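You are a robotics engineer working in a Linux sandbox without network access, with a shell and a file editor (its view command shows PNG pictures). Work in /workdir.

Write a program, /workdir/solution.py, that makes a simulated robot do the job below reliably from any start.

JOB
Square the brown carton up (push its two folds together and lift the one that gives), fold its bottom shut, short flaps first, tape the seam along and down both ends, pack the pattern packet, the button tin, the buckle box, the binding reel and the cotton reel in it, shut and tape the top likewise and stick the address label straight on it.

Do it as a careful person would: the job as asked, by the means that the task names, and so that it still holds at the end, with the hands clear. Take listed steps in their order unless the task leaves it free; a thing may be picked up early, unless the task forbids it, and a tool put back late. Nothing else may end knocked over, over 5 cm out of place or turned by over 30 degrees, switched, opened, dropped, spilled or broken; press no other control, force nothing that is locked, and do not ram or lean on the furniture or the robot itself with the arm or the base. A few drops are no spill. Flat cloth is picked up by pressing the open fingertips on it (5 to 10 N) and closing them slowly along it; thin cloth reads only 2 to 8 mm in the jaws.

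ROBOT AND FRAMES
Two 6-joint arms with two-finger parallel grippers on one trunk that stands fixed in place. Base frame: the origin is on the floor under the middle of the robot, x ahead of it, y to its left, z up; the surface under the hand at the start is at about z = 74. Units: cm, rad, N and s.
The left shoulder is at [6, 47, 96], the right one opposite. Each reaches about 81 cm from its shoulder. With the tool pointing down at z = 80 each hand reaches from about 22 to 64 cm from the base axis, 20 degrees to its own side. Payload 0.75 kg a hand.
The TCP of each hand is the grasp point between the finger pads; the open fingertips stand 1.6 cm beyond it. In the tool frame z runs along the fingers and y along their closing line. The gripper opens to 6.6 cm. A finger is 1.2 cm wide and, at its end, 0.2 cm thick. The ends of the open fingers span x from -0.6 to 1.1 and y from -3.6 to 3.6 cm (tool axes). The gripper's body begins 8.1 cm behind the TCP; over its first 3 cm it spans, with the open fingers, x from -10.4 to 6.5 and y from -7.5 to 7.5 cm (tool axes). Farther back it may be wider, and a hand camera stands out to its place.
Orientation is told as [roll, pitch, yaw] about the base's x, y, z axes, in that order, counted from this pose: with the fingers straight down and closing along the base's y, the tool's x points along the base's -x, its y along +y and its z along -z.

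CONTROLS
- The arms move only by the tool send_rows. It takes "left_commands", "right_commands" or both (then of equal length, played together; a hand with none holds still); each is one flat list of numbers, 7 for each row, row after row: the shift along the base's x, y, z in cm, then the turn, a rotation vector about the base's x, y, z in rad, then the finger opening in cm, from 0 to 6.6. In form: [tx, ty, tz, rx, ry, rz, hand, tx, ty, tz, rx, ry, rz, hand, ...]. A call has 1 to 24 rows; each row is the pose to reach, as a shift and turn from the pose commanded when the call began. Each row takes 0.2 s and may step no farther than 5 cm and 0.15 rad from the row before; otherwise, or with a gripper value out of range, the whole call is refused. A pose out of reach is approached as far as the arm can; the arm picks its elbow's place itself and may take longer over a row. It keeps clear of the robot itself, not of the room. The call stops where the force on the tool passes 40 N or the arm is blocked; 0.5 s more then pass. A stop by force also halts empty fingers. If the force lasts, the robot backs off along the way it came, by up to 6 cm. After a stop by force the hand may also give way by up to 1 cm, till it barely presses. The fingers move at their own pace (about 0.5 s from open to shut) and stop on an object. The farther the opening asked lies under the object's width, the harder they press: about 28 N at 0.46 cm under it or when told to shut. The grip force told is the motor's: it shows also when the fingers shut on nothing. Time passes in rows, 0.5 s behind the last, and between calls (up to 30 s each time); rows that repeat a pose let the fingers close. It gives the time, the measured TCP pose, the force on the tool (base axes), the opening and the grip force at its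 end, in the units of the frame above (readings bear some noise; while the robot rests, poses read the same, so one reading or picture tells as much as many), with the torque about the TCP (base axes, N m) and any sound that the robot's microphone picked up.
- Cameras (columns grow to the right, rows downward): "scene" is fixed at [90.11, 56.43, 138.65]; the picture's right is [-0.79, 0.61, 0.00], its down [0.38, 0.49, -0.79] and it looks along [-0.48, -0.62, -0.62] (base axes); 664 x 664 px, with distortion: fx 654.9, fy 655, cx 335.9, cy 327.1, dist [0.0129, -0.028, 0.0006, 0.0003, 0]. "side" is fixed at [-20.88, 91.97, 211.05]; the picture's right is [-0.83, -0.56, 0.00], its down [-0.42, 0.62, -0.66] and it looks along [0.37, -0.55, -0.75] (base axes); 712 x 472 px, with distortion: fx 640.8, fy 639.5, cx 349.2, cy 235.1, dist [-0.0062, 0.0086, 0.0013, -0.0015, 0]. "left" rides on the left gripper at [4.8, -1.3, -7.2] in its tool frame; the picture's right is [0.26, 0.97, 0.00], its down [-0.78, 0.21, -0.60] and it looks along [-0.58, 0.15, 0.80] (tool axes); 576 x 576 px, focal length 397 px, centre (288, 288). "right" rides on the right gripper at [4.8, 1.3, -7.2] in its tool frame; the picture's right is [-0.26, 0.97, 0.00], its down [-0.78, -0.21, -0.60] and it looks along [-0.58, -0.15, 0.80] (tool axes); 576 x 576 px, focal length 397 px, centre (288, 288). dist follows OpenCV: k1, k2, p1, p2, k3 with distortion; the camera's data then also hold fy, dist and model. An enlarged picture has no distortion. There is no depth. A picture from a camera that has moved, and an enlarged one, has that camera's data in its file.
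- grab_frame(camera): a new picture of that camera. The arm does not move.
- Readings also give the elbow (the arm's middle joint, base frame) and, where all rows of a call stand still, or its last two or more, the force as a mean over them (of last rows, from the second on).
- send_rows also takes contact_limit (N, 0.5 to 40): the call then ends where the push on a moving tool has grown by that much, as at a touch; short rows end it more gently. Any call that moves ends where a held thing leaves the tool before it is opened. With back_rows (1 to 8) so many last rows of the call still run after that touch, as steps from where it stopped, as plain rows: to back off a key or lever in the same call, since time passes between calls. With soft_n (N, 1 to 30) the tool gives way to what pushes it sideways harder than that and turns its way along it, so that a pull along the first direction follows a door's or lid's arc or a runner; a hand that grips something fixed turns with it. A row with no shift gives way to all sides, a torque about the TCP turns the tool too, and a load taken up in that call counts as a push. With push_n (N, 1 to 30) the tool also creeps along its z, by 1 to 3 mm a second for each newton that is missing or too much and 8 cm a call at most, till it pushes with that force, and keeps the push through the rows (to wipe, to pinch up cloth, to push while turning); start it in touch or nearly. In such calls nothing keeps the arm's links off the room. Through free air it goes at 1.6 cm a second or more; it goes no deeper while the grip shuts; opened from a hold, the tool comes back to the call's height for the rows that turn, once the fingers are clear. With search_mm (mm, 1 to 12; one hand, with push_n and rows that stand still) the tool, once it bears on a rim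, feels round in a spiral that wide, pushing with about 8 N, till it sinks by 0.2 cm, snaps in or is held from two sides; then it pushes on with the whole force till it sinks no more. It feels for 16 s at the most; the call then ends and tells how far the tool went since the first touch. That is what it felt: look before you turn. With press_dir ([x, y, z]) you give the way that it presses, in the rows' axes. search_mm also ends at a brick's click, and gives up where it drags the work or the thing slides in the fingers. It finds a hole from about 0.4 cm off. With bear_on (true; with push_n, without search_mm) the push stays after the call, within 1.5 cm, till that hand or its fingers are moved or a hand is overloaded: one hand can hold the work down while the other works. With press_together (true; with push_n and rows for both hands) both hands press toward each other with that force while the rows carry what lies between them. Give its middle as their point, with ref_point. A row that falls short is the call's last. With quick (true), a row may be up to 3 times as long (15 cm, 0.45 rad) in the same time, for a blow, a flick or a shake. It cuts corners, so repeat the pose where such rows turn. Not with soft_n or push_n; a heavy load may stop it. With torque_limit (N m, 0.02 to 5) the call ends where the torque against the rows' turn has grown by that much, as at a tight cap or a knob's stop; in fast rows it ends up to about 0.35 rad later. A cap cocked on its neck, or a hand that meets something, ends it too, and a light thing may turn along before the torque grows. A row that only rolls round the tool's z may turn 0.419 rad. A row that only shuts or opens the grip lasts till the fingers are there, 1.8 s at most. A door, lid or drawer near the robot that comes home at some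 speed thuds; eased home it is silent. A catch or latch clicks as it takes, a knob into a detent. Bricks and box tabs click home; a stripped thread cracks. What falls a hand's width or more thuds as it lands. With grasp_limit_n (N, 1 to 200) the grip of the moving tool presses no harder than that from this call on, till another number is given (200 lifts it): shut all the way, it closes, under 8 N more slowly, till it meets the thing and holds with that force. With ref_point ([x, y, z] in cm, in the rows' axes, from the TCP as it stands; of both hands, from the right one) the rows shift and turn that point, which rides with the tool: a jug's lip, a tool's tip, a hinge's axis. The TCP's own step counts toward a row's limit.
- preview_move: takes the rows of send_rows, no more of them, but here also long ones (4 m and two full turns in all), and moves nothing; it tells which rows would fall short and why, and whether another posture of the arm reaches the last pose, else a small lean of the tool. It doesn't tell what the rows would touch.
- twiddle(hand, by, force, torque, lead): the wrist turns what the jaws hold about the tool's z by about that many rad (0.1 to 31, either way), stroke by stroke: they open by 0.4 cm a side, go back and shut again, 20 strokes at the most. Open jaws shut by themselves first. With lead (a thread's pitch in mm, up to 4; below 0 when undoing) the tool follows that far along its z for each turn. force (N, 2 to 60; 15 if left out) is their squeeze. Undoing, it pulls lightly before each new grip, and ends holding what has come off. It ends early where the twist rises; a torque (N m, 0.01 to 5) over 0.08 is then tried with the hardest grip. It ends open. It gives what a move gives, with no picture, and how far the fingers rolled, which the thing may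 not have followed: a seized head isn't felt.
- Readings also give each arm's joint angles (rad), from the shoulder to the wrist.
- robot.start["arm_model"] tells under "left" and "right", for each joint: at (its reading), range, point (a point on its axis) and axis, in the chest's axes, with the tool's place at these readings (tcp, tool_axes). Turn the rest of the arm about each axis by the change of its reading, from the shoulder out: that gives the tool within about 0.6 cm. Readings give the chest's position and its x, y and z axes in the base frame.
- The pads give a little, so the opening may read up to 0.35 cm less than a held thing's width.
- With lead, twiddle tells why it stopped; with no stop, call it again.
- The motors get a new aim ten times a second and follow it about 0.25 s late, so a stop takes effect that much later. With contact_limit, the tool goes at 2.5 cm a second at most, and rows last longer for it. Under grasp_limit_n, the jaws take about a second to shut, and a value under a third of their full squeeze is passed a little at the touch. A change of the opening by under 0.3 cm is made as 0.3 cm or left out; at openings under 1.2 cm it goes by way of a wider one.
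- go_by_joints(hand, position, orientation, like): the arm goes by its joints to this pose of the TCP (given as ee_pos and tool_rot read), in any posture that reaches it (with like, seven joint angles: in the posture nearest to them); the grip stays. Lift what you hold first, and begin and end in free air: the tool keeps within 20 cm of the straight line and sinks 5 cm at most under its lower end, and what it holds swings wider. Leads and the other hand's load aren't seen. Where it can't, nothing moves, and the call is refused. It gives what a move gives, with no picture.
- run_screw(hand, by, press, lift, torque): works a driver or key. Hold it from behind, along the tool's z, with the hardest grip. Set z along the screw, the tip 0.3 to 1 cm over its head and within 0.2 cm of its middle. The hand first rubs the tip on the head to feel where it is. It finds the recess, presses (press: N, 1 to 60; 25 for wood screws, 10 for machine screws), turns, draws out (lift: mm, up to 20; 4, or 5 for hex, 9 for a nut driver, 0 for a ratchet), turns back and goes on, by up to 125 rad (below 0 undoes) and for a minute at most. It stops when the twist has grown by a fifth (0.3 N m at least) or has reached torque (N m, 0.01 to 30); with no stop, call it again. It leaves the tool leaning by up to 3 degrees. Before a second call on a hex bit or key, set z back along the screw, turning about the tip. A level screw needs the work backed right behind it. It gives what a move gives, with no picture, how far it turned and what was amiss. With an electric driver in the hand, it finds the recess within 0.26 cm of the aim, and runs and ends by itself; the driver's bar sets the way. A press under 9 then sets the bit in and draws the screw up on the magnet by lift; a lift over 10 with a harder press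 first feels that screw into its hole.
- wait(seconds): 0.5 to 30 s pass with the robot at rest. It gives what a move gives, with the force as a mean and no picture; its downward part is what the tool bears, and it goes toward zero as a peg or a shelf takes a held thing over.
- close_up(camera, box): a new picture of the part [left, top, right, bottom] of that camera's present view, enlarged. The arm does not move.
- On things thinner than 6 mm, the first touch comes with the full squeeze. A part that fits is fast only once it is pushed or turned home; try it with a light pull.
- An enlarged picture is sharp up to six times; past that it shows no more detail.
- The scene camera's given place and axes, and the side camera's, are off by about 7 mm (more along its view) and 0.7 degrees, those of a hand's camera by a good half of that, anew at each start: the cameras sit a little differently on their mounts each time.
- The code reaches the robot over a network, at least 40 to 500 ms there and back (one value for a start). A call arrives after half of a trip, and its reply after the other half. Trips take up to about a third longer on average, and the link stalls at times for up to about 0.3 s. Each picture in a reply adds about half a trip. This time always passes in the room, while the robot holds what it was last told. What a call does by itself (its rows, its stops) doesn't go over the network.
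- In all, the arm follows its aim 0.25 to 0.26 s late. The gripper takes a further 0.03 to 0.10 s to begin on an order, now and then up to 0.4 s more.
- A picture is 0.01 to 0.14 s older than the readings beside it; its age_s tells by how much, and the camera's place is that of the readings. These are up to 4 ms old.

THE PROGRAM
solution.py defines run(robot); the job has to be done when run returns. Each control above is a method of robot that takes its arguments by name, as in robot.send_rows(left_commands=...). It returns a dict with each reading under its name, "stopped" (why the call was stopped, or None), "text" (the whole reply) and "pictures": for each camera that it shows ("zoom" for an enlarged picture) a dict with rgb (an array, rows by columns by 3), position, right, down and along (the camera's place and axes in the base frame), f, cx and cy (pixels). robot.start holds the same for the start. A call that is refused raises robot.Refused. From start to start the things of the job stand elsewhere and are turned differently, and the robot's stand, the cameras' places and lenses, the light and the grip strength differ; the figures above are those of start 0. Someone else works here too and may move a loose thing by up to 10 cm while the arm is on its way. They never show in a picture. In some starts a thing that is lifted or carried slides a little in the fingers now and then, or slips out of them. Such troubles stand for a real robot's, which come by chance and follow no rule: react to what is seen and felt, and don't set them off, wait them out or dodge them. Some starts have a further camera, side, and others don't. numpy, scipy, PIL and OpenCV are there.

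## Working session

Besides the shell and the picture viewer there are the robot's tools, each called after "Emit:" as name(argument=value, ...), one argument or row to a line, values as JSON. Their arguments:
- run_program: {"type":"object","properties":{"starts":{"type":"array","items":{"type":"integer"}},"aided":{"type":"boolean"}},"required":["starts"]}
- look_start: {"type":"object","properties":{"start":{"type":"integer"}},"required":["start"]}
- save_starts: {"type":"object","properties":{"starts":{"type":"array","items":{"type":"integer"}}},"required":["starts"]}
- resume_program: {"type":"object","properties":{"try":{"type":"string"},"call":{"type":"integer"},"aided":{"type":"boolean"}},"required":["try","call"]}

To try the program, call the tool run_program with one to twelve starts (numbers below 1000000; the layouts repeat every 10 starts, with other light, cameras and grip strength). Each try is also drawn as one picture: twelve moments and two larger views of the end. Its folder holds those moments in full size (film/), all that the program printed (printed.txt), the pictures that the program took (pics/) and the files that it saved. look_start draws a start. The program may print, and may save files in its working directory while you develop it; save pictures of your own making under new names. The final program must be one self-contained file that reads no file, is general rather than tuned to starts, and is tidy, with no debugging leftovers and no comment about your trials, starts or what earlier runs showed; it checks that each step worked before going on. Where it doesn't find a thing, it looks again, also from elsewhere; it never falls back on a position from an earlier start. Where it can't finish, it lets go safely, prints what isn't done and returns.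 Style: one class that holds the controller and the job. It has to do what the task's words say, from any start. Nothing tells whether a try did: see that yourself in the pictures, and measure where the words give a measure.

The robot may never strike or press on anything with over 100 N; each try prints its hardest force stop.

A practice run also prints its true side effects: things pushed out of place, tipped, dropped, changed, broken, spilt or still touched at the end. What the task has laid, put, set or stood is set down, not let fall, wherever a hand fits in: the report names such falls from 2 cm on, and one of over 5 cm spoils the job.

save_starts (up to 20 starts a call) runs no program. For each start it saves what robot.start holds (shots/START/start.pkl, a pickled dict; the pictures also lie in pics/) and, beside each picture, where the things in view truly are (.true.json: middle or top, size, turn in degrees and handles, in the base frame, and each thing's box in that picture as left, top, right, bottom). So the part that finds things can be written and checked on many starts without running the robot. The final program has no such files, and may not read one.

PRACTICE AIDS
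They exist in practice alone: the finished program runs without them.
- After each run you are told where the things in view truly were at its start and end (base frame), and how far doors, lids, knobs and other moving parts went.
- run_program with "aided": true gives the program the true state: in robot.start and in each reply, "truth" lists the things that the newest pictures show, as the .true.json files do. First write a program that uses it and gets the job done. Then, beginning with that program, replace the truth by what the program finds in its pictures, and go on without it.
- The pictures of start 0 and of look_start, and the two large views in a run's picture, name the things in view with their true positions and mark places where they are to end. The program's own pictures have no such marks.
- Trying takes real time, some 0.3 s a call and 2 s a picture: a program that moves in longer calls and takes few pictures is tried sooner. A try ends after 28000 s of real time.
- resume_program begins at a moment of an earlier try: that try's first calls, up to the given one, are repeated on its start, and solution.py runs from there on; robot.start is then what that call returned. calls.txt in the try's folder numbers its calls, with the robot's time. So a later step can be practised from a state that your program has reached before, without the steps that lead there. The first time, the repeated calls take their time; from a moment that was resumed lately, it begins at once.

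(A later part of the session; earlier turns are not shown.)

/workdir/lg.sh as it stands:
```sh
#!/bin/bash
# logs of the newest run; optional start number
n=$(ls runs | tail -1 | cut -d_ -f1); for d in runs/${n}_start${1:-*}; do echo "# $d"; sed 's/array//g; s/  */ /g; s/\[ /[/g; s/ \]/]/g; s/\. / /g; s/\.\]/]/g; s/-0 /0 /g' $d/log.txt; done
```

Emit:
run_program(
  starts=[140,130,122,150,153,157,160,168],
  aided=true,
)

```text
start 140: the program ran to its end; ended at 461 s after 226 calls; force stops 0; side effects: none; picture: runs/069_start140/film.png
truly, at the start (base frame, cm): brown carton middle [40.7, -2.8, 74.2], turned -97.0 degrees; pattern packet middle [46.2, 17.1, 75.9], turned -180.0 degrees; brown carton inside top [36.2, -2.3, 81.8], turned -97.0 degrees; button tin middle [51.3, 26.0, 76.1], turned 176.0 degrees; buckle box middle [42.3, 26.6, 76.0], turned 168.0 degrees; binding reel middle [51.9, 34.6, 76.0], turned 176.0 degrees; cotton reel middle [42.9, 35.2, 77.4], turned 176.0 degrees; address label middle [48.9, -53.2, 82.4], turned -94.0 degrees; brown carton front bottom flap middle [31.8, -1.8, 74.2], turned to 0.0 degrees (shut 90.0, open 0.0); brown carton back bottom flap middle [30.1, -16.7, 75.1], turned to 0.0 degrees (shut 90.0, open 0.0); brown carton left bottom flap middle [32.6, 1.6, 74.8], turned to 0.0 degrees (shut 90.0, open 0.0); brown carton back wall middle [39.0, -17.7, 75.1], turned to 178.0 degrees (shut 90.0, open 0.0); brown carton left wall middle [41.1, 0.6, 74.8], turned to 2.0 degrees (shut 90.0, open 0.0); brown carton right bottom flap middle [30.1, -20.3, 74.4], turned to -0.0 degrees (shut 90.0, open 0.0); brown carton right wall middle [38.6, -21.2, 74.4], turned to 2.0 degrees (shut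 90.0, open 0.0); brown carton front top flap middle [49.5, -3.9, 74.2], turned to 0.0 degrees (shut 90.0, open 0.0)
truly, at the end (base frame, cm): brown carton middle [35.3, -12.3, 86.6], turned -28.0 degrees; pattern packet middle [46.2, 17.1, 75.9], turned -180.0 degrees; brown carton inside top [38.9, -5.5, 91.1], turned -28.0 degrees; button tin middle [51.3, 26.0, 76.1], turned 176.0 degrees; buckle box middle [42.3, 26.6, 76.0], turned 168.0 degrees; binding reel middle [51.9, 34.6, 76.0], turned 176.0 degrees; cotton reel middle [42.9, 35.2, 77.4], turned 176.0 degrees; address label middle [48.9, -53.2, 82.4], turned -94.0 degrees; label feeder middle [51.5, -53.4, 78.6], turned -94.0 degrees; red tape gun middle [47.6, -40.4, 77.8], turned 3.0 degrees; packing tool board middle [47.0, -46.2, 74.4], turned -94.0 degrees; goods board middle [46.9, 27.9, 74.4], turned 176.0 degrees
truly, parts that move: brown carton front bottom flap turns from 90 (shut) to 0 (open) degrees: 0 at the start, -0.5 to 90.3 on the way, 90.3 at the end; brown carton back bottom flap turns from 90 (shut) to 0 (open) degrees: 0 at the start, -6.3 to 90.3 on the way, 90.3 at the end; brown carton left bottom flap turns from 90 (shut) to 0 (open) degrees: 0 at the start, 0 to 127.2 on the way, 90 at the end; brown carton back wall turns from 90 (shut) to 0 (open) degrees: 178 at the start, 45 to 178 on the way, 92.6 at the end; brown carton left wall turns from 90 (shut) to 0 (open) degrees: 2 at the start, 2 to 135 on the way, 87.4 at the end; brown carton right bottom flap turns from 90 (shut) to 0 (open) degrees: -0 at the start, -0 to 128.1 on the way, 90 at the end; brown carton right wall turns from 90 (shut) to 0 (open) degrees: 2 at the start, 2 to 135 on the way, 87.4 at the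 end; brown carton front top flap turns from 90 (shut) to 0 (open) degrees: 0 at the start, 0 to 2.4 on the way, 0.2 at the end

start 130: the program ran to its end; ended at 337 s after 234 calls; force stops 0; side effects: none; picture: runs/069_start130/film.png
truly, at the start (base frame, cm): brown carton middle [40.7, -2.8, 74.2], turned -97.0 degrees; pattern packet middle [46.2, 17.1, 75.9], turned -180.0 degrees; brown carton inside top [36.2, -2.3, 81.8], turned -97.0 degrees; button tin middle [51.3, 26.0, 76.1], turned 176.0 degrees; buckle box middle [42.3, 26.6, 76.0], turned 168.0 degrees; binding reel middle [51.9, 34.6, 76.0], turned 176.0 degrees; cotton reel middle [42.9, 35.2, 77.4], turned 176.0 degrees; address label middle [48.9, -53.2, 82.4], turned -94.0 degrees; goods board middle [46.9, 27.9, 74.4], turned 176.0 degrees; brown carton back bottom flap middle [30.1, -16.7, 75.1], turned to 0.0 degrees (shut 90.0, open 0.0); brown carton back wall middle [39.0, -17.7, 75.1], turned to 178.0 degrees (shut 90.0, open 0.0); brown carton front bottom flap middle [31.8, -1.8, 74.2], turned to 0.0 degrees (shut 90.0, open 0.0); brown carton left bottom flap middle [32.6, 1.6, 74.8], turned to 0.0 degrees (shut 90.0, open 0.0); brown carton left wall middle [41.1, 0.6, 74.8], turned to 2.0 degrees (shut 90.0, open 0.0); brown carton back top flap middle [47.8, -18.7, 75.1], turned to 0.0 degrees (shut 90.0, open 0.0); brown carton front top flap middle [49.5, -3.9, 74.2], turned to 0.0 degrees (shut 90.0, open 0.0)
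truly, at the end (base frame, cm): brown carton middle [34.8, -11.6, 86.6], turned -29.0 degrees; pattern packet middle [46.5, 20.2, 75.9], turned 174.0 degrees; brown carton inside top [38.5, -4.9, 91.1], turned -29.0 degrees; button tin middle [51.3, 26.0, 76.1], turned 176.0 degrees; buckle box middle [42.3, 26.6, 76.0], turned 168.0 degrees; binding reel middle [51.9, 34.6, 76.0], turned 176.0 degrees; cotton reel middle [42.9, 35.2, 77.4], turned 176.0 degrees; address label middle [48.9, -53.2, 82.4], turned -94.0 degrees; label feeder middle [51.5, -53.4, 78.6], turned -94.0 degrees; red tape gun middle [47.4, -40.6, 77.8], turned 2.0 degrees; packing tool board middle [47.0, -46.2, 74.4], turned -94.0 degrees; goods board middle [46.9, 27.9, 74.4], turned 176.0 degrees
truly, parts that move: brown carton back bottom flap turns from 90 (shut) to 0 (open) degrees: 0 at the start, -5.9 to 90.3 on the way, 90.3 at the end; brown carton back wall turns from 90 (shut) to 0 (open) degrees: 178 at the start, 45 to 178 on the way, 92.6 at the end; brown carton front bottom flap turns from 90 (shut) to 0 (open) degrees: 0 at the start, -4.7 to 90.3 on the way, 90.3 at the end; brown carton left bottom flap turns from 90 (shut) to 0 (open) degrees: 0 at the start, -0.5 to 127 on the way, 90 at the end; brown carton left wall turns from 90 (shut) to 0 (open) degrees: 2 at the start, 2 to 135 on the way, 87.4 at the end; brown carton back top flap turns from 90 (shut) to 0 (open) degrees: 0 at the start, -5.5 to 1.5 on the way, 0.9 at the end; brown carton front top flap turns from 90 (shut) to 0 (open) degrees: 0 at the start, -0.5 to 2.2 on the way, -0.2 at the end; brown carton left top flap turns from 90 (shut) to 0 (open) degrees: 0 at the start, 0 to 1.5 on the way, 0.3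 at the end

start 122: the program ran to its end; ended at 445 s after 230 calls; force stops 0; side effects: none; picture: runs/069_start122/film.png
truly, at the start (base frame, cm): brown carton middle [33.8, 10.3, 74.2], turned -79.0 degrees; pattern packet middle [55.6, 39.4, 75.9], turned -146.0 degrees; brown carton inside top [29.4, 9.4, 81.8], turned -79.0 degrees; button tin middle [54.8, 49.6, 76.1], turned -150.0 degrees; buckle box middle [47.1, 45.0, 76.0], turned -158.0 degrees; binding reel middle [50.5, 57.0, 76.0], turned -150.0 degrees; cotton reel middle [42.7, 52.4, 77.4], turned -150.0 degrees; address label middle [42.4, -40.0, 82.4], turned -95.0 degrees; brown carton front bottom flap middle [25.1, 8.5, 74.2], turned to 0.0 degrees (shut 90.0, open 0.0); brown carton left bottom flap middle [24.8, 12.1, 74.8], turned to 0.0 degrees (shut 90.0, open 0.0); brown carton left wall middle [33.1, 13.7, 74.8], turned to 2.0 degrees (shut 90.0, open 0.0); brown carton back bottom flap middle [28.0, -6.2, 75.1], turned to 0.0 degrees (shut 90.0, open 0.0); brown carton back wall middle [36.7, -4.4, 75.1], turned to 178.0 degrees (shut 90.0, open 0.0); brown carton front top flap middle [42.5, 12.0, 74.2], turned to 0.0 degrees (shut 90.0, open 0.0); brown carton left top flap middle [41.5, 15.3, 74.8], turned to 0.0 degrees (shut 90.0, open 0.0); brown carton back top flap middle [45.4, -2.7, 75.1], turned to 0.0 degrees (shut 90.0, open 0.0)
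truly, at the end (base frame, cm): brown carton middle [34.4, -12.9, 86.6], turned -30.0 degrees; pattern packet middle [55.6, 39.4, 75.9], turned -146.0 degrees; brown carton inside top [38.3, -6.3, 91.1], turned -30.0 degrees; button tin middle [54.8, 49.6, 76.1], turned -150.0 degrees; buckle box middle [47.1, 45.0, 76.0], turned -158.0 degrees; binding reel middle [50.5, 57.0, 76.0], turned -150.0 degrees; cotton reel middle [42.7, 52.4, 77.4], turned -150.0 degrees; address label middle [42.4, -40.0, 82.4], turned -95.0 degrees; label feeder middle [45.0, -40.2, 78.6], turned -95.0 degrees; goods board middle [50.2, 48.7, 74.4], turned -150.0 degrees; packing tool board middle [40.5, -33.0, 74.4], turned -95.0 degrees; red tape gun middle [41.3, -26.8, 77.8], turned 4.0 degrees
truly, parts that move: brown carton front bottom flap turns from 90 (shut) to 0 (open) degrees: 0 at the start, -1 to 90.4 on the way, 90.3 at the end; brown carton left bottom flap turns from 90 (shut) to 0 (open) degrees: 0 at the start, 0 to 126.9 on the way, 90 at the end; brown carton left wall turns from 90 (shut) to 0 (open) degrees: 2 at the start, 2 to 135 on the way, 87.4 at the end; brown carton back bottom flap turns from 90 (shut) to 0 (open) degrees: 0 at the start, -6.3 to 90.3 on the way, 90.3 at the end; brown carton back wall turns from 90 (shut) to 0 (open) degrees: 178 at the start, 45 to 178 on the way, 92.6 at the end; brown carton front top flap turns from 90 (shut) to 0 (open) degrees: 0 at the start, -0.1 to 8.7 on the way, -0.1 at the end; brown carton left top flap turns from 90 (shut) to 0 (open) degrees: 0 at the start, 0 to 0 on the way, 0 at the end; brown carton back top flap turns from 90 (shut) to 0 (open) degrees: 0 at the start, -5.3 to 1.1 on the way, 1.1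 at the end

start 150: the program ran to its end; ended at 462 s after 314 calls; force stops 0; side effects: none; picture: runs/069_start150/film.png
truly, at the start (base frame, cm): brown carton middle [40.7, -2.8, 74.2], turned -97.0 degrees; pattern packet middle [46.2, 17.1, 75.9], turned -180.0 degrees; brown carton inside top [36.2, -2.3, 81.8], turned -97.0 degrees; button tin middle [51.3, 26.0, 76.1], turned 176.0 degrees; buckle box middle [42.3, 26.6, 76.0], turned 168.0 degrees; binding reel middle [51.9, 34.6, 76.0], turned 176.0 degrees; cotton reel middle [42.9, 35.2, 77.4], turned 176.0 degrees; address label middle [48.9, -53.2, 82.4], turned -94.0 degrees; goods board middle [46.9, 27.9, 74.4], turned 176.0 degrees; brown carton front bottom flap middle [31.8, -1.8, 74.2], turned to 0.0 degrees (shut 90.0, open 0.0); brown carton left bottom flap middle [32.6, 1.6, 74.8], turned to 0.0 degrees (shut 90.0, open 0.0); brown carton back bottom flap middle [30.1, -16.7, 75.1], turned to 0.0 degrees (shut 90.0, open 0.0); brown carton left wall middle [41.1, 0.6, 74.8], turned to 2.0 degrees (shut 90.0, open 0.0); brown carton back wall middle [39.0, -17.7, 75.1], turned to 178.0 degrees (shut 90.0, open 0.0); brown carton left top flap middle [49.5, -0.3, 74.8], turned to 0.0 degrees (shut 90.0, open 0.0); brown carton front top flap middle [49.5, -3.9, 74.2], turned to 0.0 degrees (shut 90.0, open 0.0)
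truly, at the end (base frame, cm): brown carton middle [35.4, -12.7, 86.6], turned -24.0 degrees; pattern packet middle [46.2, 17.5, 75.9], turned 180.0 degrees; brown carton inside top [38.4, -5.6, 91.1], turned -24.0 degrees; button tin middle [51.4, 26.3, 76.1], turned 176.0 degrees; buckle box middle [42.4, 27.0, 76.0], turned 168.0 degrees; binding reel middle [52.0, 34.9, 76.0], turned 176.0 degrees; cotton reel middle [43.0, 35.5, 77.4], turned 176.0 degrees; address label middle [48.9, -53.2, 82.4], turned -94.0 degrees; label feeder middle [51.5, -53.4, 78.6], turned -94.0 degrees; packing tool board middle [47.0, -46.2, 74.4], turned -94.0 degrees; red tape gun middle [47.8, -40.6, 77.8], turned 1.0 degrees; goods board middle [47.0, 28.3, 74.4], turned 176.0 degrees
truly, parts that move: brown carton front bottom flap turns from 90 (shut) to 0 (open) degrees: 0 at the start, -3.3 to 90.4 on the way, 90.3 at the end; brown carton left bottom flap turns from 90 (shut) to 0 (open) degrees: 0 at the start, 0 to 126.7 on the way, 90 at the end; brown carton back bottom flap turns from 90 (shut) to 0 (open) degrees: 0 at the start, -7.6 to 90.3 on the way, 90.3 at the end; brown carton left wall turns from 90 (shut) to 0 (open) degrees: 2 at the start, 2 to 135 on the way, 87.4 at the end; brown carton back wall turns from 90 (shut) to 0 (open) degrees: 178 at the start, 45 to 178 on the way, 92.6 at the end; brown carton left top flap turns from 90 (shut) to 0 (open) degrees: 0 at the start, 0 to 1.4 on the way, 1.1 at the end; brown carton front top flap turns from 90 (shut) to 0 (open) degrees: 0 at the start, -0.1 to 3.8 on the way, -0.1 at the end; brown carton back top flap turns from 90 (shut) to 0 (open) degrees: 0 at the start, -7.1 to 1.8 on the way, 1.2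 at the end

start 153: the program ran to its end; ended at 380 s after 227 calls; force stops 0; side effects: none; picture: runs/069_start153/film.png
truly, at the start (base frame, cm): brown carton middle [43.0, 3.5, 74.2], turned -90.0 degrees; pattern packet middle [67.8, 29.9, 75.9], turned -129.0 degrees; brown carton inside top [38.5, 3.5, 81.8], turned -90.0 degrees; button tin middle [64.1, 39.5, 76.1], turned -133.0 degrees; buckle box middle [58.0, 32.9, 76.0], turned -141.0 degrees; binding reel middle [57.9, 45.4, 76.0], turned -133.0 degrees; cotton reel middle [51.7, 38.8, 77.4], turned -133.0 degrees; address label middle [47.5, -45.8, 82.4], turned -90.0 degrees; brown carton back bottom flap middle [34.1, -11.5, 75.1], turned to 0.0 degrees (shut 90.0, open 0.0); brown carton front bottom flap middle [34.1, 3.5, 74.2], turned to 0.0 degrees (shut 90.0, open 0.0); brown carton left bottom flap middle [34.5, 7.0, 74.8], turned to 0.0 degrees (shut 90.0, open 0.0); brown carton back wall middle [43.0, -11.5, 75.1], turned to 178.0 degrees (shut 90.0, open 0.0); brown carton left wall middle [43.0, 7.0, 74.8], turned to 2.0 degrees (shut 90.0, open 0.0); brown carton back top flap middle [51.9, -11.5, 75.1], turned to 0.0 degrees (shut 90.0, open 0.0); brown carton front top flap middle [51.9, 3.5, 74.2], turned to 0.0 degrees (shut 90.0, open 0.0); brown carton left top flap middle [51.5, 7.0, 74.8], turned to 0.0 degrees (shut 90.0, open 0.0)
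truly, at the end (base frame, cm): brown carton middle [35.0, -12.1, 86.6], turned -27.0 degrees; pattern packet middle [67.8, 29.9, 75.9], turned -129.0 degrees; brown carton inside top [38.5, -5.3, 91.1], turned -27.0 degrees; button tin middle [64.1, 39.5, 76.1], turned -133.0 degrees; buckle box middle [58.0, 32.9, 76.0], turned -141.0 degrees; binding reel middle [57.9, 45.4, 76.0], turned -133.0 degrees; cotton reel middle [51.7, 38.8, 77.4], turned -133.0 degrees; address label middle [47.5, -45.8, 82.4], turned -90.0 degrees; label feeder middle [50.1, -45.8, 78.6], turned -90.0 degrees; packing tool board middle [45.0, -39.0, 74.4], turned -90.0 degrees; red tape gun middle [44.7, -33.1, 77.8], turned 11.0 degrees
truly, parts that move: brown carton back bottom flap turns from 90 (shut) to 0 (open) degrees: 0 at the start, -6.5 to 90.3 on the way, 90.3 at the end; brown carton front bottom flap turns from 90 (shut) to 0 (open) degrees: 0 at the start, -1 to 90.3 on the way, 90.3 at the end; brown carton left bottom flap turns from 90 (shut) to 0 (open) degrees: 0 at the start, 0 to 126.9 on the way, 90 at the end; brown carton back wall turns from 90 (shut) to 0 (open) degrees: 178 at the start, 45 to 178 on the way, 92.6 at the end; brown carton left wall turns from 90 (shut) to 0 (open) degrees: 2 at the start, 2 to 135 on the way, 87.4 at the end; brown carton back top flap turns from 90 (shut) to 0 (open) degrees: 0 at the start, -5.9 to 1.5 on the way, 1.5 at the end; brown carton front top flap turns from 90 (shut) to 0 (open) degrees: 0 at the start, 0 to 2.2 on the way, 0.2 at the end; brown carton left top flap turns from 90 (shut) to 0 (open) degrees: 0 at the start, 0 to 0 on the way, 0 at the end

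start 157: the program ran to its end; ended at 348 s after 227 calls; force stops 0; side effects: none; picture: runs/069_start157/film.png
truly, at the start (base frame, cm): brown carton middle [39.0, 0.2, 74.2], turned -99.0 degrees; pattern packet middle [54.8, 49.3, 75.9], turned -6.0 degrees; brown carton inside top [34.6, 0.8, 81.8], turned -99.0 degrees; button tin middle [48.7, 41.0, 76.1], turned -10.0 degrees; buckle box middle [57.6, 39.4, 76.0], turned -18.0 degrees; binding reel middle [47.1, 32.6, 76.0], turned -10.0 degrees; cotton reel middle [56.0, 30.9, 77.4], turned -10.0 degrees; address label middle [46.8, -48.1, 82.4], turned -90.0 degrees; brown carton left wall middle [39.5, 3.6, 74.8], turned to 2.0 degrees (shut 90.0, open 0.0); brown carton front bottom flap middle [30.2, 1.5, 74.2], turned to 0.0 degrees (shut 90.0, open 0.0); brown carton left bottom flap middle [31.1, 4.9, 74.8], turned to 0.0 degrees (shut 90.0, open 0.0); brown carton back wall middle [36.7, -14.7, 75.1], turned to 178.0 degrees (shut 90.0, open 0.0); brown carton back bottom flap middle [27.9, -13.3, 75.1], turned to 0.0 degrees (shut 90.0, open 0.0); brown carton left top flap middle [47.9, 2.3, 74.8], turned to 0.0 degrees (shut 90.0, open 0.0); brown carton front top flap middle [47.7, -1.2, 74.2], turned to 0.0 degrees (shut 90.0, open 0.0); brown carton back top flap middle [45.5, -16.0, 75.1], turned to 0.0 degrees (shut 90.0, open 0.0)
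truly, at the end (base frame, cm): brown carton middle [34.7, -12.1, 86.6], turned -29.0 degrees; pattern packet middle [54.8, 49.3, 75.9], turned -6.0 degrees; brown carton inside top [38.5, -5.4, 91.1], turned -29.0 degrees; button tin middle [48.7, 41.0, 76.1], turned -10.0 degrees; buckle box middle [57.6, 39.4, 76.0], turned -18.0 degrees; binding reel middle [47.1, 32.6, 76.0], turned -10.0 degrees; cotton reel middle [56.0, 30.9, 77.4], turned -10.0 degrees; address label middle [46.8, -48.1, 82.4], turned -90.0 degrees; label feeder middle [49.4, -48.1, 78.6], turned -90.0 degrees; packing tool board middle [44.4, -41.3, 74.4], turned -90.0 degrees; red tape gun middle [44.5, -35.4, 77.8], turned 8.0 degrees; goods board middle [52.8, 38.6, 74.4], turned -10.0 degrees
truly, parts that move: brown carton left wall turns from 90 (shut) to 0 (open) degrees: 2 at the start, 2 to 135 on the way, 87.4 at the end; brown carton front bottom flap turns from 90 (shut) to 0 (open) degrees: 0 at the start, -1.4 to 90.3 on the way, 90.2 at the end; brown carton left bottom flap turns from 90 (shut) to 0 (open) degrees: 0 at the start, 0 to 126.3 on the way, 90 at the end; brown carton back wall turns from 90 (shut) to 0 (open) degrees: 178 at the start, 45 to 178 on the way, 92.6 at the end; brown carton back bottom flap turns from 90 (shut) to 0 (open) degrees: 0 at the start, -6.5 to 90.3 on the way, 90.3 at the end; brown carton left top flap turns from 90 (shut) to 0 (open) degrees: 0 at the start, 0 to 0 on the way, 0 at the end; brown carton front top flap turns from 90 (shut) to 0 (open) degrees: 0 at the start, -1.4 to 2.3 on the way, -0.2 at the end; brown carton back top flap turns from 90 (shut) to 0 (open) degrees: 0 at the start, -5.8 to 1.5 on the way, 1.4 at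 the end

start 160: the program ran to its end; ended at 375 s after 244 calls; force stops 1, the hardest at 44 N; side effects: none; picture: runs/069_start160/film.png
truly, at the start (base frame, cm): brown carton middle [40.7, -2.8, 74.2], turned -97.0 degrees; pattern packet middle [46.2, 17.1, 75.9], turned -180.0 degrees; brown carton inside top [36.2, -2.3, 81.8], turned -97.0 degrees; button tin middle [51.3, 26.0, 76.1], turned 176.0 degrees; buckle box middle [42.3, 26.6, 76.0], turned 168.0 degrees; binding reel middle [51.9, 34.6, 76.0], turned 176.0 degrees; cotton reel middle [42.9, 35.2, 77.4], turned 176.0 degrees; address label middle [48.9, -53.2, 82.4], turned -94.0 degrees; goods board middle [46.9, 27.9, 74.4], turned 176.0 degrees; brown carton front bottom flap middle [31.8, -1.8, 74.2], turned to 0.0 degrees (shut 90.0, open 0.0); brown carton left bottom flap middle [32.6, 1.6, 74.8], turned to 0.0 degrees (shut 90.0, open 0.0); brown carton back bottom flap middle [30.1, -16.7, 75.1], turned to 0.0 degrees (shut 90.0, open 0.0); brown carton left wall middle [41.1, 0.6, 74.8], turned to 2.0 degrees (shut 90.0, open 0.0); brown carton back wall middle [39.0, -17.7, 75.1], turned to 178.0 degrees (shut 90.0, open 0.0); brown carton left top flap middle [49.5, -0.3, 74.8], turned to 0.0 degrees (shut 90.0, open 0.0); brown carton front top flap middle [49.5, -3.9, 74.2], turned to 0.0 degrees (shut 90.0, open 0.0)
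truly, at the end (base frame, cm): brown carton middle [35.1, -11.8, 86.6], turned -26.0 degrees; pattern packet middle [46.5, 18.9, 75.9], turned 180.0 degrees; brown carton inside top [38.5, -4.9, 91.1], turned -26.0 degrees; button tin middle [51.6, 27.7, 76.1], turned 175.0 degrees; buckle box middle [42.8, 28.5, 76.0], turned 168.0 degrees; binding reel middle [52.3, 36.3, 76.0], turned 175.0 degrees; cotton reel middle [43.4, 37.0, 77.4], turned 176.0 degrees; address label middle [48.9, -53.2, 82.4], turned -94.0 degrees; label feeder middle [51.5, -53.4, 78.6], turned -94.0 degrees; red tape gun middle [47.6, -40.5, 77.8], turned 2.0 degrees; packing tool board middle [47.0, -46.2, 74.4], turned -94.0 degrees; goods board middle [47.3, 29.8, 74.4], turned 176.0 degrees
truly, parts that move: brown carton front bottom flap turns from 90 (shut) to 0 (open) degrees: 0 at the start, -3.3 to 90.3 on the way, 90.3 at the end; brown carton left bottom flap turns from 90 (shut) to 0 (open) degrees: 0 at the start, 0 to 130 on the way, 90 at the end; brown carton back bottom flap turns from 90 (shut) to 0 (open) degrees: 0 at the start, -12.2 to 90.3 on the way, 90.3 at the end; brown carton left wall turns from 90 (shut) to 0 (open) degrees: 2 at the start, 2 to 135 on the way, 87.4 at the end; brown carton back wall turns from 90 (shut) to 0 (open) degrees: 178 at the start, 45 to 178 on the way, 92.6 at the end; brown carton left top flap turns from 90 (shut) to 0 (open) degrees: 0 at the start, 0 to 1.5 on the way, 1.2 at the end; brown carton front top flap turns from 90 (shut) to 0 (open) degrees: 0 at the start, -1.7 to 5.4 on the way, 0.2 at the end; brown carton back top flap turns from 90 (shut) to 0 (open) degrees: 0 at the start, -5.7 to 2.2 on the way, 0.8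 at the end

start 168: the program ran to its end; ended at 343 s after 230 calls; force stops 0; side effects: none; picture: runs/069_start168/film.png
truly, at the start (base frame, cm): brown carton middle [38.6, 11.7, 74.2], turned -83.0 degrees; pattern packet middle [55.4, 38.2, 75.9], turned -105.0 degrees; brown carton inside top [34.1, 11.1, 81.8], turned -83.0 degrees; button tin middle [48.1, 45.5, 76.1], turned -109.0 degrees; buckle box middle [45.3, 36.9, 76.0], turned -117.0 degrees; binding reel middle [40.0, 48.2, 76.0], turned -109.0 degrees; cotton reel middle [37.1, 39.7, 77.4], turned -109.0 degrees; address label middle [47.0, -39.5, 82.4], turned -89.0 degrees; brown carton back bottom flap middle [31.6, -4.3, 75.1], turned to 0.0 degrees (shut 90.0, open 0.0); brown carton front bottom flap middle [29.7, 10.6, 74.2], turned to 0.0 degrees (shut 90.0, open 0.0); brown carton back wall middle [40.4, -3.2, 75.1], turned to 178.0 degrees (shut 90.0, open 0.0); brown carton left bottom flap middle [29.7, 14.1, 74.8], turned to 0.0 degrees (shut 90.0, open 0.0); brown carton left wall middle [38.1, 15.2, 74.8], turned to 2.0 degrees (shut 90.0, open 0.0); goods board middle [45.2, 41.7, 74.4], turned -109.0 degrees; brown carton back top flap middle [49.2, -2.1, 75.1], turned to 0.0 degrees (shut 90.0, open 0.0); brown carton front top flap middle [47.4, 12.8, 74.2], turned to 0.0 degrees (shut 90.0, open 0.0)
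truly, at the end (base frame, cm): brown carton middle [34.9, -11.9, 86.6], turned -28.0 degrees; pattern packet middle [55.4, 38.2, 75.9], turned -105.0 degrees; brown carton inside top [38.5, -5.1, 91.1], turned -28.0 degrees; button tin middle [48.1, 45.5, 76.1], turned -109.0 degrees; buckle box middle [45.3, 36.9, 76.0], turned -117.0 degrees; binding reel middle [40.0, 48.2, 76.0], turned -109.0 degrees; cotton reel middle [37.1, 39.7, 77.4], turned -109.0 degrees; address label middle [47.0, -39.5, 82.4], turned -89.0 degrees; label feeder middle [49.6, -39.4, 78.6], turned -89.0 degrees; goods board middle [45.2, 41.7, 74.4], turned -109.0 degrees; packing tool board middle [44.4, -32.7, 74.4], turned -89.0 degrees; red tape gun middle [44.1, -26.8, 77.8], turned 11.0 degrees
truly, parts that move: brown carton back bottom flap turns from 90 (shut) to 0 (open) degrees: 0 at the start, -5.4 to 90.3 on the way, 90.3 at the end; brown carton front bottom flap turns from 90 (shut) to 0 (open) degrees: 0 at the start, -1.7 to 90.4 on the way, 90.3 at the end; brown carton back wall turns from 90 (shut) to 0 (open) degrees: 178 at the start, 45 to 178 on the way, 92.1 at the end; brown carton left bottom flap turns from 90 (shut) to 0 (open) degrees: 0 at the start, 0 to 126.7 on the way, 90 at the end; brown carton left wall turns from 90 (shut) to 0 (open) degrees: 2 at the start, 2 to 135 on the way, 87.9 at the end; brown carton back top flap turns from 90 (shut) to 0 (open) degrees: 0 at the start, -6.8 to 1.5 on the way, 1.1 at the end; brown carton front top flap turns from 90 (shut) to 0 (open) degrees: 0 at the start, 0 to 2.4 on the way, -0 at the end; brown carton left top flap turns from 90 (shut) to 0 (open) degrees: 0 at the start, 0 to 0 on the way, 0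 at the end
solution.py:1771: RuntimeWarning: invalid value encountered in arccos
  c,G=(vec(*x[:2],x[3]),turn(UP,x[2])) if len(x)==4 else DEV.s.held_gun(DEV.s.pose('right'),x); err=f"gun err{(c-t['centre'])@G} tilt {np.degrees(np.arccos(G[2,2])):.0f}/{t['tilt']} yaw {t['yaw']}"
```

```bash
cd /workdir; export PYTHONPATH=/workdir:$PYTHONPATH; for s in 140 150; do echo "--- $s"; ./lg.sh $s | sed -n '/tape the bottom/,/turn/p' | grep -E "roller|seam|tape|TROUBLE" | sed 's/roller //; s/miss //' | cut -c1-150 | head -42; done; for s in 130 122 153 157 160 168; do echo "--- $s"; ./lg.sh $s | sed -n '/tape the bottom/,/turn/p' | grep -E "roller" | tail -11 | head -9| sed 's/roller //; s/miss //' | cut -c1-150; done
```

```text
--- 140
== #152 tape the bottom t307 real767
#174 left seam -0.20 1.64 strip 2.45 0.42
#175 [-13.5 0.2 -5.2] [0 -0.1 0] F [13 4 -2] TRUE[-13.7 0.8 -5.8] swing[-1.7 8.9 1.1] lean-9 cant-9,1
#176 [-11.6 0.3 -4.7] [1.1 -0.3 -0] F [16 2 -3] TRUE[-12.5 0.9 -5.7] swing[-1.6 8.9 3.7] lean-8 cant-9,1
#177 [-10.6 0 -4.8] [2.1 -0.3 -0] F [17 1 -2] TRUE[-12.7 0.6 -6.2] swing[-1.6 8.9 7.1] lean-4 cant-9,1
#178 [-10.5 0 -4.8] [2 -0.3 -0] F [18 0 -2] TRUE[-12.6 0.6 -6.2] swing[-1.7 9 7.1] lean-4 cant-9,2
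#179 [-10.4 -0.3 -3.8] [2.1 -0.1 -0] F [6 -3 -11] rip TRUE[-12.6 0.3 -5.2] swing[-1.7 9 7.4] lean-4 cant-9,1
#180 [-10.5 -0.2 -0.7] [2 0 -0] F [4 -4 -9] rip TRUE[-12.6 0.4 -2] swing[-1.7 9.2 7.2] lean-4 cant-9,2
#181 [-10.5 0.2 3] [2 -0.1 -0] F [2 0 -8] TRUE[-11 1 2] swing[-1.7 9.2 2.2] lean-6 cant-10,-0
#182 left seam 2.45 1.88 strip 2.70 0.74
#183 [-9.5 0.1 2] [0.6 -0.1 -0] F [11 6 2] rip TRUE[-9.9 0.5 1.3] swing[-1.7 8.9 1.8] lean2 cant-9,-1
#184 [-10 0.6 2] [0.6 -0.4 1] F [4 2 14] TRUE[-9.9 0.6 1.2] swing[-1.4 7.5 0] lean1 cant-9,-1
#185 [-7.3 -0.2 1.9] [0.6 -0.3 0.7] F [6 3 7] rip TRUE[-7.3 -0.2 1.2] swing[-1.4 7.7 0.4] lean9 cant-7,-2
#186 [-3.3 -0.1 1.9] [0.6 -0.3 0.8] F [5 4 9] rip TRUE[-3.4 0.2 1.2] swing[-1.5 8 0.4] lean11 cant-8,-3
#187 left seam 2.65 3.35 strip 3.15 0.54
#191 [-2.7 0.1 1.8] [0.6 -0.3 0.7] F [7 4 7] TRUE[-3 0 1.2] swing[-1.7 9.1 0.9] lean13 cant-9,-3
#192 [3.4 -0.4 1.6] [0.6 -0.2 0.4] F [0 -4 3] rip, rip TRUE[2.9 -0.4 1.2] swing[-1.7 9.2 0.9] lean31 cant-7,-5
#193 [9.4 -0.4 0.9] [0.6 0 -0.4] F [2 -8 1] rip, rip TRUE[8.3 -0.3 1.2] swing[-1.7 9.3 3.6] lean53 cant-4,-7
#194 [14.6 -0.5 -1.2] [0.6 0.3 -1.8] F [3 -10 -4] rip TRUE[14.1 -0.3 -1.6] swing[-1.7 9.4 1.1] lean54 cant-3,-7
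#195 [13.6 0.3 -1.5] [0.3 0.2 0.8] F [-1 0 -1] TRUE[13.2 0.4 -1.8] swing[-1.7 9.2 1] lean56 cant-3,-9
#196 [12.3 0.2 -0.9] [-0.3 0.1 1.3] F [-7 12 -5] TRUE[12.7 0.2 -1.8] swing[-1.7 9.1 -1.8] lean54 cant-3,-9
#197 [11.8 0.1 -0.4] [-0.8 0.1 1.6] F [-6 13 -5] rip TRUE[12.6 0.4 -1.7] swing[-1.8 9.7 -3.2] lean53 cant-4,-8
#198 [11.5 0.1 -1.4] [-1 0 1.8] F [-5 2 -1] rip TRUE[12.6 0.3 -2.9] swing[-1.7 9.3 -3.9] lean52 cant-3,-9
#199 [11.3 0 -3.2] [-1.2 0 2] F [-6 4 0] rip TRUE[12.8 0.3 -5.1] swing[-1.8 9.6 -5.3] lean51 cant-4,-9
#200 [18.2 0.1 -1.7] [-1.2 -0.1 2] F [0 1 -9] TRUE[20.1 0.4 -3.2] swing[-1.7 9.3 -5.4] lean35 cant-6,-7
#201 [8.5 0.2 11.4] [0 -0.1 0] F [0 1 -8] snap TRUE[10.2 0.4 10.4] swing[-1.7 9.3 -4.2] lean21 cant-8,-5
#218 tape heard True
#226 tape [([2.2, 2.2]), ([8.9, 9.6, 9.5, 9.6, 9.4, 9.2, 9.5, 8.9, 8.8, 7.7, 8.6, 8.8, 9.1, 9.2, 8.6, 8.6, 9], dtype=float32), ([9.3, 8.7])]
--- 150
== #154 tape the bottom t224 real592
#177 left seam -0.15 1.52 strip 1.25 0.62
#178 [-13.3 -0.1 -5.2] [0 0.1 0] F [13 4 -1] TRUE[-13 0.2 -4.6] swing[-1 5.6 0.4] lean-10 cant-6,0
#179 [-11.8 0 -5.2] [0.8 0 -0] F [18 1 -2] rip TRUE[-12.6 0.2 -4.9] swing[-1 5.3 3.7] lean-7 cant-5,1
#180 [-11.3 0 -5] [1.3 0 -0] F [16 0 -2] TRUE[-12.5 0.2 -5.1] swing[-1 5.3 5.1] lean-5 cant-6,1
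#181 [-11.1 -0.1 -3.9] [1.5 0.1 -0] F [7 -4 -10] rip TRUE[-12.6 -0.1 -4.1] swing[-1.1 5.7 6.2] lean-4 cant-5,2
#182 [-11.1 -0.2 -1] [1.4 0.2 -0] F [-2 -6 -10] rip TRUE[-12.7 -0.3 -1.2] swing[-1 5.3 6.6] lean-4 cant-5,2
#183 [-11 0.2 2.8] [1.4 0.1 -0] F [1 0 -8] rip TRUE[-10.9 0.4 3] swing[-1 5.2 1.5] lean-6 cant-6,-0
#184 left seam 1.20 1.56 strip 1.55 0.45
#185 [-9.6 0 1.6] [0.4 0.1 -0] F [11 7 1] TRUE[-9.3 -0.2 1.8] swing[-0.9 5.1 0.9] lean1 cant-5,-1
#186 [-9.9 -0.1 0.7] [0.4 0.1 -0.5] F [-2 -2 5] TRUE[-9.5 -0.4 1.1] swing[-0.9 4.9 0.7] lean1 cant-5,-2
#187 [-10.1 0.3 0.7] [0.4 0 -0.5] F [4 2 11] TRUE[-9.5 -0.3 1.1] swing[-0.7 4 -0.1] lean1 cant-5,-1
#188 [-7.6 0.2 0.7] [0.4 -0.1 -0.5] F [5 2 11] rip TRUE[-7 -0.6 1.1] swing[-0.7 3.5 0.1] lean9 cant-4,-1
#189 [-3.5 0.2 0.7] [0.4 -0.2 -0.4] F [5 3 11] rip TRUE[-2.9 -0.8 1] swing[-0.6 3.5 0.1] lean11 cant-4,-0
#190 left seam 1.45 3.41 strip 1.00 0.32
#195 [-2.8 0 0.8] [0.4 -0.2 -0.3] F [5 2 10] TRUE[-2.3 -1.3 1.1] swing[-0.4 2 0.1] lean13 cant-3,0
#196 [2.9 -0.5 0.5] [0.4 0.1 -0.7] F [0 -6 3] rip TRUE[2.9 -1.6 1] swing[-0.3 1.6 1.9] lean33 cant-1,-0
#197 [9.1 -0.2 -0.3] [0.4 0.2 -1.6] F [2 -8 1] TRUE[8.5 -1.4 1] swing[-0.2 1.2 4.9] lean55 cant-0,1
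#198 [14.6 -0.6 -2.8] [0.4 0.5 -3] F [3 -11 -6] snap, rip TRUE[15.4 -1.4 -2.8] swing[-0.3 1.9 -1.1] lean52 cant-0,0
#199 [13.7 0.4 -3] [0.2 0.3 -0.4] F [0 2 -1] TRUE[14.6 -0.4 -3.3] swing[-0.3 1.8 -1.9] lean53 cant-0,-1
#200 [11.4 0.3 -2.3] [-1.2 0.2 0.7] F [-6 14 -4] TRUE[12.6 -0.6 -2.7] swing[-0.4 1.9 -2.1] lean54 cant-0,-1
#201 [10.8 0.1 -1.3] [-1.9 0.1 1.2] F [-7 12 -5] rip TRUE[12.5 -0.5 -2.3] swing[-0.5 2.9 -4.7] lean51 cant-1,-2
#202 [10.5 0.2 -0.8] [-2 0 1.4] F [-8 13 -5] TRUE[12.7 -0.4 -2] swing[-0.5 2.8 -6] lean50 cant-1,-2
#203 [10.3 -0.1 -2.4] [-2.3 0.1 1.5] F [-6 2 -1] rip TRUE[12.7 -0.7 -3.6] swing[-0.6 3 -6] lean50 cant-0,-2
#204 [10.2 0 -3.9] [-2.3 0.1 1.5] F [-6 3 0] rip TRUE[12.8 -0.5 -5.2] swing[-0.6 3 -6.2] lean50 cant-0,-2
#205 [17.3 0.1 -2.4] [-2.3 0 1.5] F [-1 0 -8] TRUE[19.9 0 -3.2] swing[-0.7 3.5 -5.5] lean35 cant-3,-1
#207 [8.3 0 11.2] [0 0 0] F [0 1 -9] TRUE[10.9 -0.3 10.9] swing[-0.7 3.5 -4.8] lean21 cant-3,-0
#225 tape heard True
#233 tape [([2.4, 2.1]), ([9.2, 9.3, 9.8, 9.7, 9.2, 9.3, 9.5, 9 , 0.4, 0.1, 0.2, 0.2, 0.2, 0.4, 0.4, 8.3, 8.5], dtype=float32), ([11.6, 11.4])]
#260 left seam -0.80 0.05 strip 0.80 0.56
#261 [-13.6 0 -6.3] [0 0 0] F [8 3 -4] TRUE[-13.3 1.4 -5.7] swing[-0.6 3.1 0.2] lean-9 cant-3,0
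#262 [-11.3 0.5 -6] [1.4 -0.2 -0] F [15 2 -3] TRUE[-12.6 1.7 -6.2] swing[-0.4 2.4 5.4] lean-6 cant-2,1
#263 [-11 0 -5.9] [1.5 -0.3 -0] F [22 2 -2] TRUE[-12.6 1.3 -6.2] swing[-0.4 2.3 6.3] lean-5 cant-2,2
#264 [-11 -0.4 -5] [1.6 -0.1 -0] F [4 -6 -10] rip TRUE[-12.7 1 -5.2] swing[-0.5 2.6 6.8] lean-4 cant-2,2
#265 [-11 0 -2.5] [1.5 -0.1 -0] F [-3 -8 -9] TRUE[-12.6 1.4 -2.7] swing[-0.5 2.8 6.2] lean-5 cant-2,1
#266 [-11 0.4 2.1] [1.5 -0.2 -0] F [2 1 -8] rip TRUE[-11 1.8 2.2] swing[-0.5 2.8 1.5] lean-6 cant-4,0
#267 left seam -0.90 0.08 strip 0.75 0.57
#268 [-9.7 -0.1 0.9] [0.5 -0.2 -0] F [13 8 3] rip TRUE[-9.5 1.2 1.2] swing[-0.5 2.8 1.2] lean1 cant-3,-0
#269 [-10.1 0.5 0.7] [0.5 -0.4 -0.5] F [6 4 16] TRUE[-9.5 1.4 1.1] swing[-0.3 1.5 -0.2] lean1 cant-3,-0
#270 [-8.2 0.2 0.8] [0.5 -0.5 -0.3] F [5 3 16] rip TRUE[-7.5 1.2 1.1] swing[-0.3 1.4 -0.5] lean9 cant-3,0
#271 [-4.2 0.1 0.7] [0.5 -0.6 -0.4] F [5 1 16] rip TRUE[-3.9 1 1] swing[-0.1 0.8 0.6] lean12 cant-2,1
#272 left seam -1.05 1.45 strip -0.05 0.80
--- 130
#198 [2.7 -0.5 0.4] [0.4 -0.2 -0.9] F [0 -6 2] rip TRUE[1.3 -0.2 1] swing[0 0.1 5.3] lean36 cant0,-0
#199 [8.4 -0.1 -0.2] [0.4 -0.2 -1.5] F [2 -9 4] rip, rip TRUE[7.1 0.4 1] swing[0 -0.2 6.1] lean57 cant-0,1
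#200 [14.5 -0.7 -2.8] [0.4 0.1 -2.9] F [4 -14 -7] rip TRUE[15.1 -0.2 -3.4] swing[-0.1 0.3 -1.9] lean52 cant1,-0
#201 [13.5 0.2 -2.9] [0.2 0 0.1] F [-1 2 -1] TRUE[14.2 0.8 -3.5] swing[-0.1 0.4 -2.2] lean53 cant0,-1
#202 [11.5 0.2 -2.3] [-1.2 0 1.3] F [-5 18 -3] TRUE[12.3 0.7 -3.1] swing[0 0.1 -2.6] lean53 cant1,-0
#203 [10.6 0.2 -1.2] [-2 -0.2 1.9] F [-6 19 -4] rip TRUE[12.6 0.7 -2.7] swing[0 0.3 -5.9] lean50 cant0,-0
#204 [10.4 0 -0.6] [-2.1 -0.2 2] F [-8 17 -4] TRUE[12.4 0.6 -2.2] swing[0 0.1 -5.5] lean50 cant1,-0
#205 [10.4 0 -1.9] [-2.1 -0.2 2] F [-6 4 0] TRUE[12.6 0.8 -3.4] swing[-0.1 0.4 -5.8] lean50 cant0,-0
#206 [10.4 0 -4] [-2 -0.2 2] F [-5 3 0] rip TRUE[12.5 0.6 -5.5] swing[0 0 -5.8] lean50 cant1,0
--- 122
#194 [8.2 -0.3 -0.2] [0.2 -0.3 -1.5] F [2 -9 3] rip, rip TRUE[8.1 -0.6 1] swing[0.1 -0.8 4.6] lean55 cant0,1
#195 [14 -1.1 -2.8] [0.2 0.2 -2.9] F [3 -14 -5] rip TRUE[14.8 -1 -2.8] swing[0 0.1 -0.3] lean53 cant1,1
#196 [13.2 0.4 -3.1] [0.1 0 -0.4] F [0 1 0] TRUE[14 0.3 -3] swing[0.1 -0.3 0.1] lean55 cant0,-0
#197 [11.2 0.2 -2.7] [-1.3 -0.1 0.8] F [-6 16 -4] TRUE[12.4 0.1 -2.9] swing[0 -0.1 -1.1] lean55 cant1,0
#198 [10.5 0.1 -1.4] [-2.2 -0.2 1.5] F [-6 16 -5] rip TRUE[12.6 0.4 -2.2] swing[0 0.2 -3.5] lean52 cant0,0
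#199 [9.7 0.2 -0.7] [-2.9 -0.3 2.1] F [-8 16 -5] TRUE[12.5 0.1 -2.1] swing[0.1 -0.6 -5.9] lean50 cant1,0
#200 [9.4 0.2 -0.1] [-3.1 -0.3 2.2] F [-8 16 -4] rip TRUE[12.5 0.2 -1.7] swing[0 -0.3 -6.4] lean49 cant0,0
#201 [9.4 0.1 -1.6] [-3.1 -0.4 2.2] F [-6 2 -2] rip TRUE[12.5 0 -3.2] swing[0.1 -0.5 -6.8] lean49 cant1,0
#202 [9.4 0 -3.5] [-3.1 -0.3 2.2] F [-7 5 -1] rip TRUE[12.5 -0.1 -5.2] swing[0.1 -0.3 -6.7] lean49 cant1,-0
--- 153
#191 [2.9 -0.4 0.9] [0.5 0.1 -0.3] F [-2 -7 3] rip, rip TRUE[2.9 -0.4 1.1] swing[0.1 -0.6 1.9] lean32 cant0,2
#192 [9 -0.1 0.3] [0.5 0.1 -0.9] F [3 -8 2] rip, rip TRUE[8.4 0.3 1.1] swing[0 0.1 4.5] lean54 cant-0,1
#193 [14.7 -0.5 -1.7] [0.5 0.4 -2.3] F [3 -13 -6] rip TRUE[15.1 0 -2.2] swing[0 0.2 0.3] lean53 cant1,1
#194 [13.4 0.1 -2.6] [0.2 0.3 -0.1] F [0 3 -2] TRUE[13.8 0.5 -3] swing[0 -0.1 -0] lean55 cant1,0
#195 [11.6 0.3 -1.8] [-1.2 0.1 1] F [-5 15 -4] TRUE[12.4 0.6 -2.5] swing[0 -0.1 -1.3] lean55 cant1,0
#196 [10.8 0.1 -0.8] [-1.8 0.1 1.5] F [-7 16 -3] rip TRUE[12.7 0.6 -2.4] swing[-0.1 0.5 -5.3] lean51 cant0,0
#197 [10.5 0.1 -0.4] [-2.1 0 1.7] F [-7 16 -5] rip TRUE[12.5 0.5 -2] swing[0 0.2 -5.2] lean51 cant0,0
#198 [10.4 0.1 -1.6] [-2.1 0 1.7] F [-8 16 -3] TRUE[12.5 0.5 -3.2] swing[-0.1 0.4 -4.9] lean50 cant0,-0
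#199 [10.4 -0.2 -3.9] [-2.1 0.1 1.7] F [-6 4 -1] rip TRUE[12.6 0.1 -5.5] swing[0 0.1 -5.6] lean50 cant1,0
--- 157
#192 [3 -0.2 1.1] [0.5 0 -0.1] F [-1 -5 3] rip, rip TRUE[2.5 -0.1 1] swing[0.4 -2.4 1.3] lean31 cant2,2
#193 [9.1 -0.3 0.4] [0.5 0.1 -0.8] F [2 -10 0] rip, rip TRUE[8.1 -0.1 1.2] swing[0.4 -2.1 3.4] lean53 cant1,2
#194 [14.7 -0.6 -1.8] [0.5 0.4 -2.2] F [4 -14 -7] rip TRUE[14.5 -0.3 -1.8] swing[0.3 -1.8 0.1] lean53 cant2,2
#195 [13.4 0.3 -2.2] [0.2 0.3 0.1] F [0 2 -1] TRUE[13.4 0.6 -2.4] swing[0.3 -1.4 -0.2] lean55 cant1,1
#196 [12 0.2 -1.6] [-0.7 0.2 0.9] F [-6 18 -4] TRUE[12.5 0.5 -2.3] swing[0.3 -1.8 -2.6] lean53 cant1,2
#197 [11.2 0.2 -1] [-1.4 0.1 1.5] F [-6 17 -4] rip TRUE[12.4 0.5 -2.1] swing[0.4 -1.9 -4.8] lean51 cant1,2
#198 [10.8 0 -0.5] [-1.8 0.1 1.8] F [-7 18 -3] TRUE[12.3 0.4 -1.9] swing[0.3 -1.7 -5.8] lean50 cant1,2
#199 [10.6 0 -1.5] [-1.9 0.1 1.8] F [-7 19 -3] rip TRUE[12.4 0.3 -3] swing[0.3 -1.9 -6.1] lean49 cant1,2
#200 [10.7 0 -3.6] [-1.8 0.1 1.8] F [-7 4 0] rip TRUE[12.4 0.5 -5] swing[0.3 -1.4 -5.6] lean50 cant1,1
--- 160
#208 [3 -0.3 0.1] [0.5 -0.3 -1.2] F [0 -1 3] rip, rip TRUE[2.1 -0.3 1.1] swing[0.2 -1 5.1] lean35 cant1,1
#209 [8.6 -0.2 -0.7] [0.5 -0.1 -2] F [2 -9 3] rip, rip TRUE[7.9 -0.2 1.1] swing[0.2 -0.9 6.7] lean57 cant0,1
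#210 [14.4 -0.7 -3.4] [0.5 0.2 -3.4] F [4 -14 -6] rip TRUE[16 -0.5 -4] swing[0.1 -0.3 -3.3] lean50 cant1,1
#211 [13.5 0.1 -3.4] [0.3 0.2 -0.5] F [0 0 0] TRUE[15 0.2 -4.1] swing[0.1 -0.8 -3.4] lean52 cant1,0
#212 [10.8 0.2 -2.7] [-1.1 0 0.6] F [-4 10 -5] TRUE[12.5 0.4 -3.5] swing[0.1 -0.6 -3.8] lean53 cant1,2
#213 [10.2 0 -1.6] [-2.5 0 1.7] F [-5 15 -4] rip TRUE[12.5 0.3 -2.9] swing[0.1 -0.5 -5.4] lean51 cant1,1
#214 [9.7 0.3 -0.6] [-2.8 -0.1 1.9] F [-7 15 -4] TRUE[12.5 -0.3 -2.2] swing[0.6 -3 -6.9] lean49 cant2,3
#215 [9.7 0 -1.8] [-2.8 -0.1 1.9] F [-8 16 -3] TRUE[12.5 -0.4 -3.3] swing[0.5 -2.5 -6.7] lean49 cant2,3
#216 [9.8 -0.1 -3.9] [-2.7 0 1.9] F [-6 5 0] rip TRUE[12.5 -0.7 -5.4] swing[0.5 -2.7 -6.6] lean49 cant2,2
--- 168
#194 [3.1 -0.4 0.6] [0.5 0.1 -0.6] F [-1 -7 3] rip, rip TRUE[2.9 -0.4 1.1] swing[0 -0.1 1.8] lean32 cant0,2
#195 [9.3 -0.2 -0.1] [0.5 0.2 -1.4] F [3 -10 1] rip, rip TRUE[8.5 -0.1 1.2] swing[0 -0.1 4.7] lean54 cant0,2
#196 [14.5 -0.5 -2.1] [0.5 0.5 -2.8] F [2 -14 -7] rip TRUE[15.4 -0.4 -2.5] swing[0.1 -0.3 -2.6] lean51 cant1,2
#197 [13.5 0.1 -2.7] [0.3 0.4 -0.2] F [-1 2 -1] TRUE[14.1 0.3 -2.9] swing[0.1 -0.4 -1.8] lean53 cant1,1
#198 [11.1 0.4 -1.8] [-1.1 0.2 1] F [-5 16 -5] TRUE[12.5 0.5 -2.5] swing[0.1 -0.4 -3.7] lean52 cant1,2
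#199 [10.5 0.2 -0.7] [-2.1 0.1 1.7] F [-8 16 -4] rip TRUE[12.4 0.4 -2.1] swing[0.1 -0.3 -5.9] lean50 cant1,1
#200 [10.2 0.1 -0.1] [-2.4 0 1.9] F [-7 16 -4] TRUE[12.6 0.1 -1.6] swing[0.1 -0.8 -7.3] lean48 cant1,2
#201 [10.1 0 -1] [-2.4 0 1.9] F [-7 14 -2] rip TRUE[12.5 -0.1 -2.5] swing[0.3 -1.4 -7] lean49 cant1,2
#202 [10 0 -3.3] [-2.5 0 2] F [-6 4 -1] TRUE[12.5 -0.1 -4.8] swing[0.2 -1.2 -7.2] lean49 cant1,2
```

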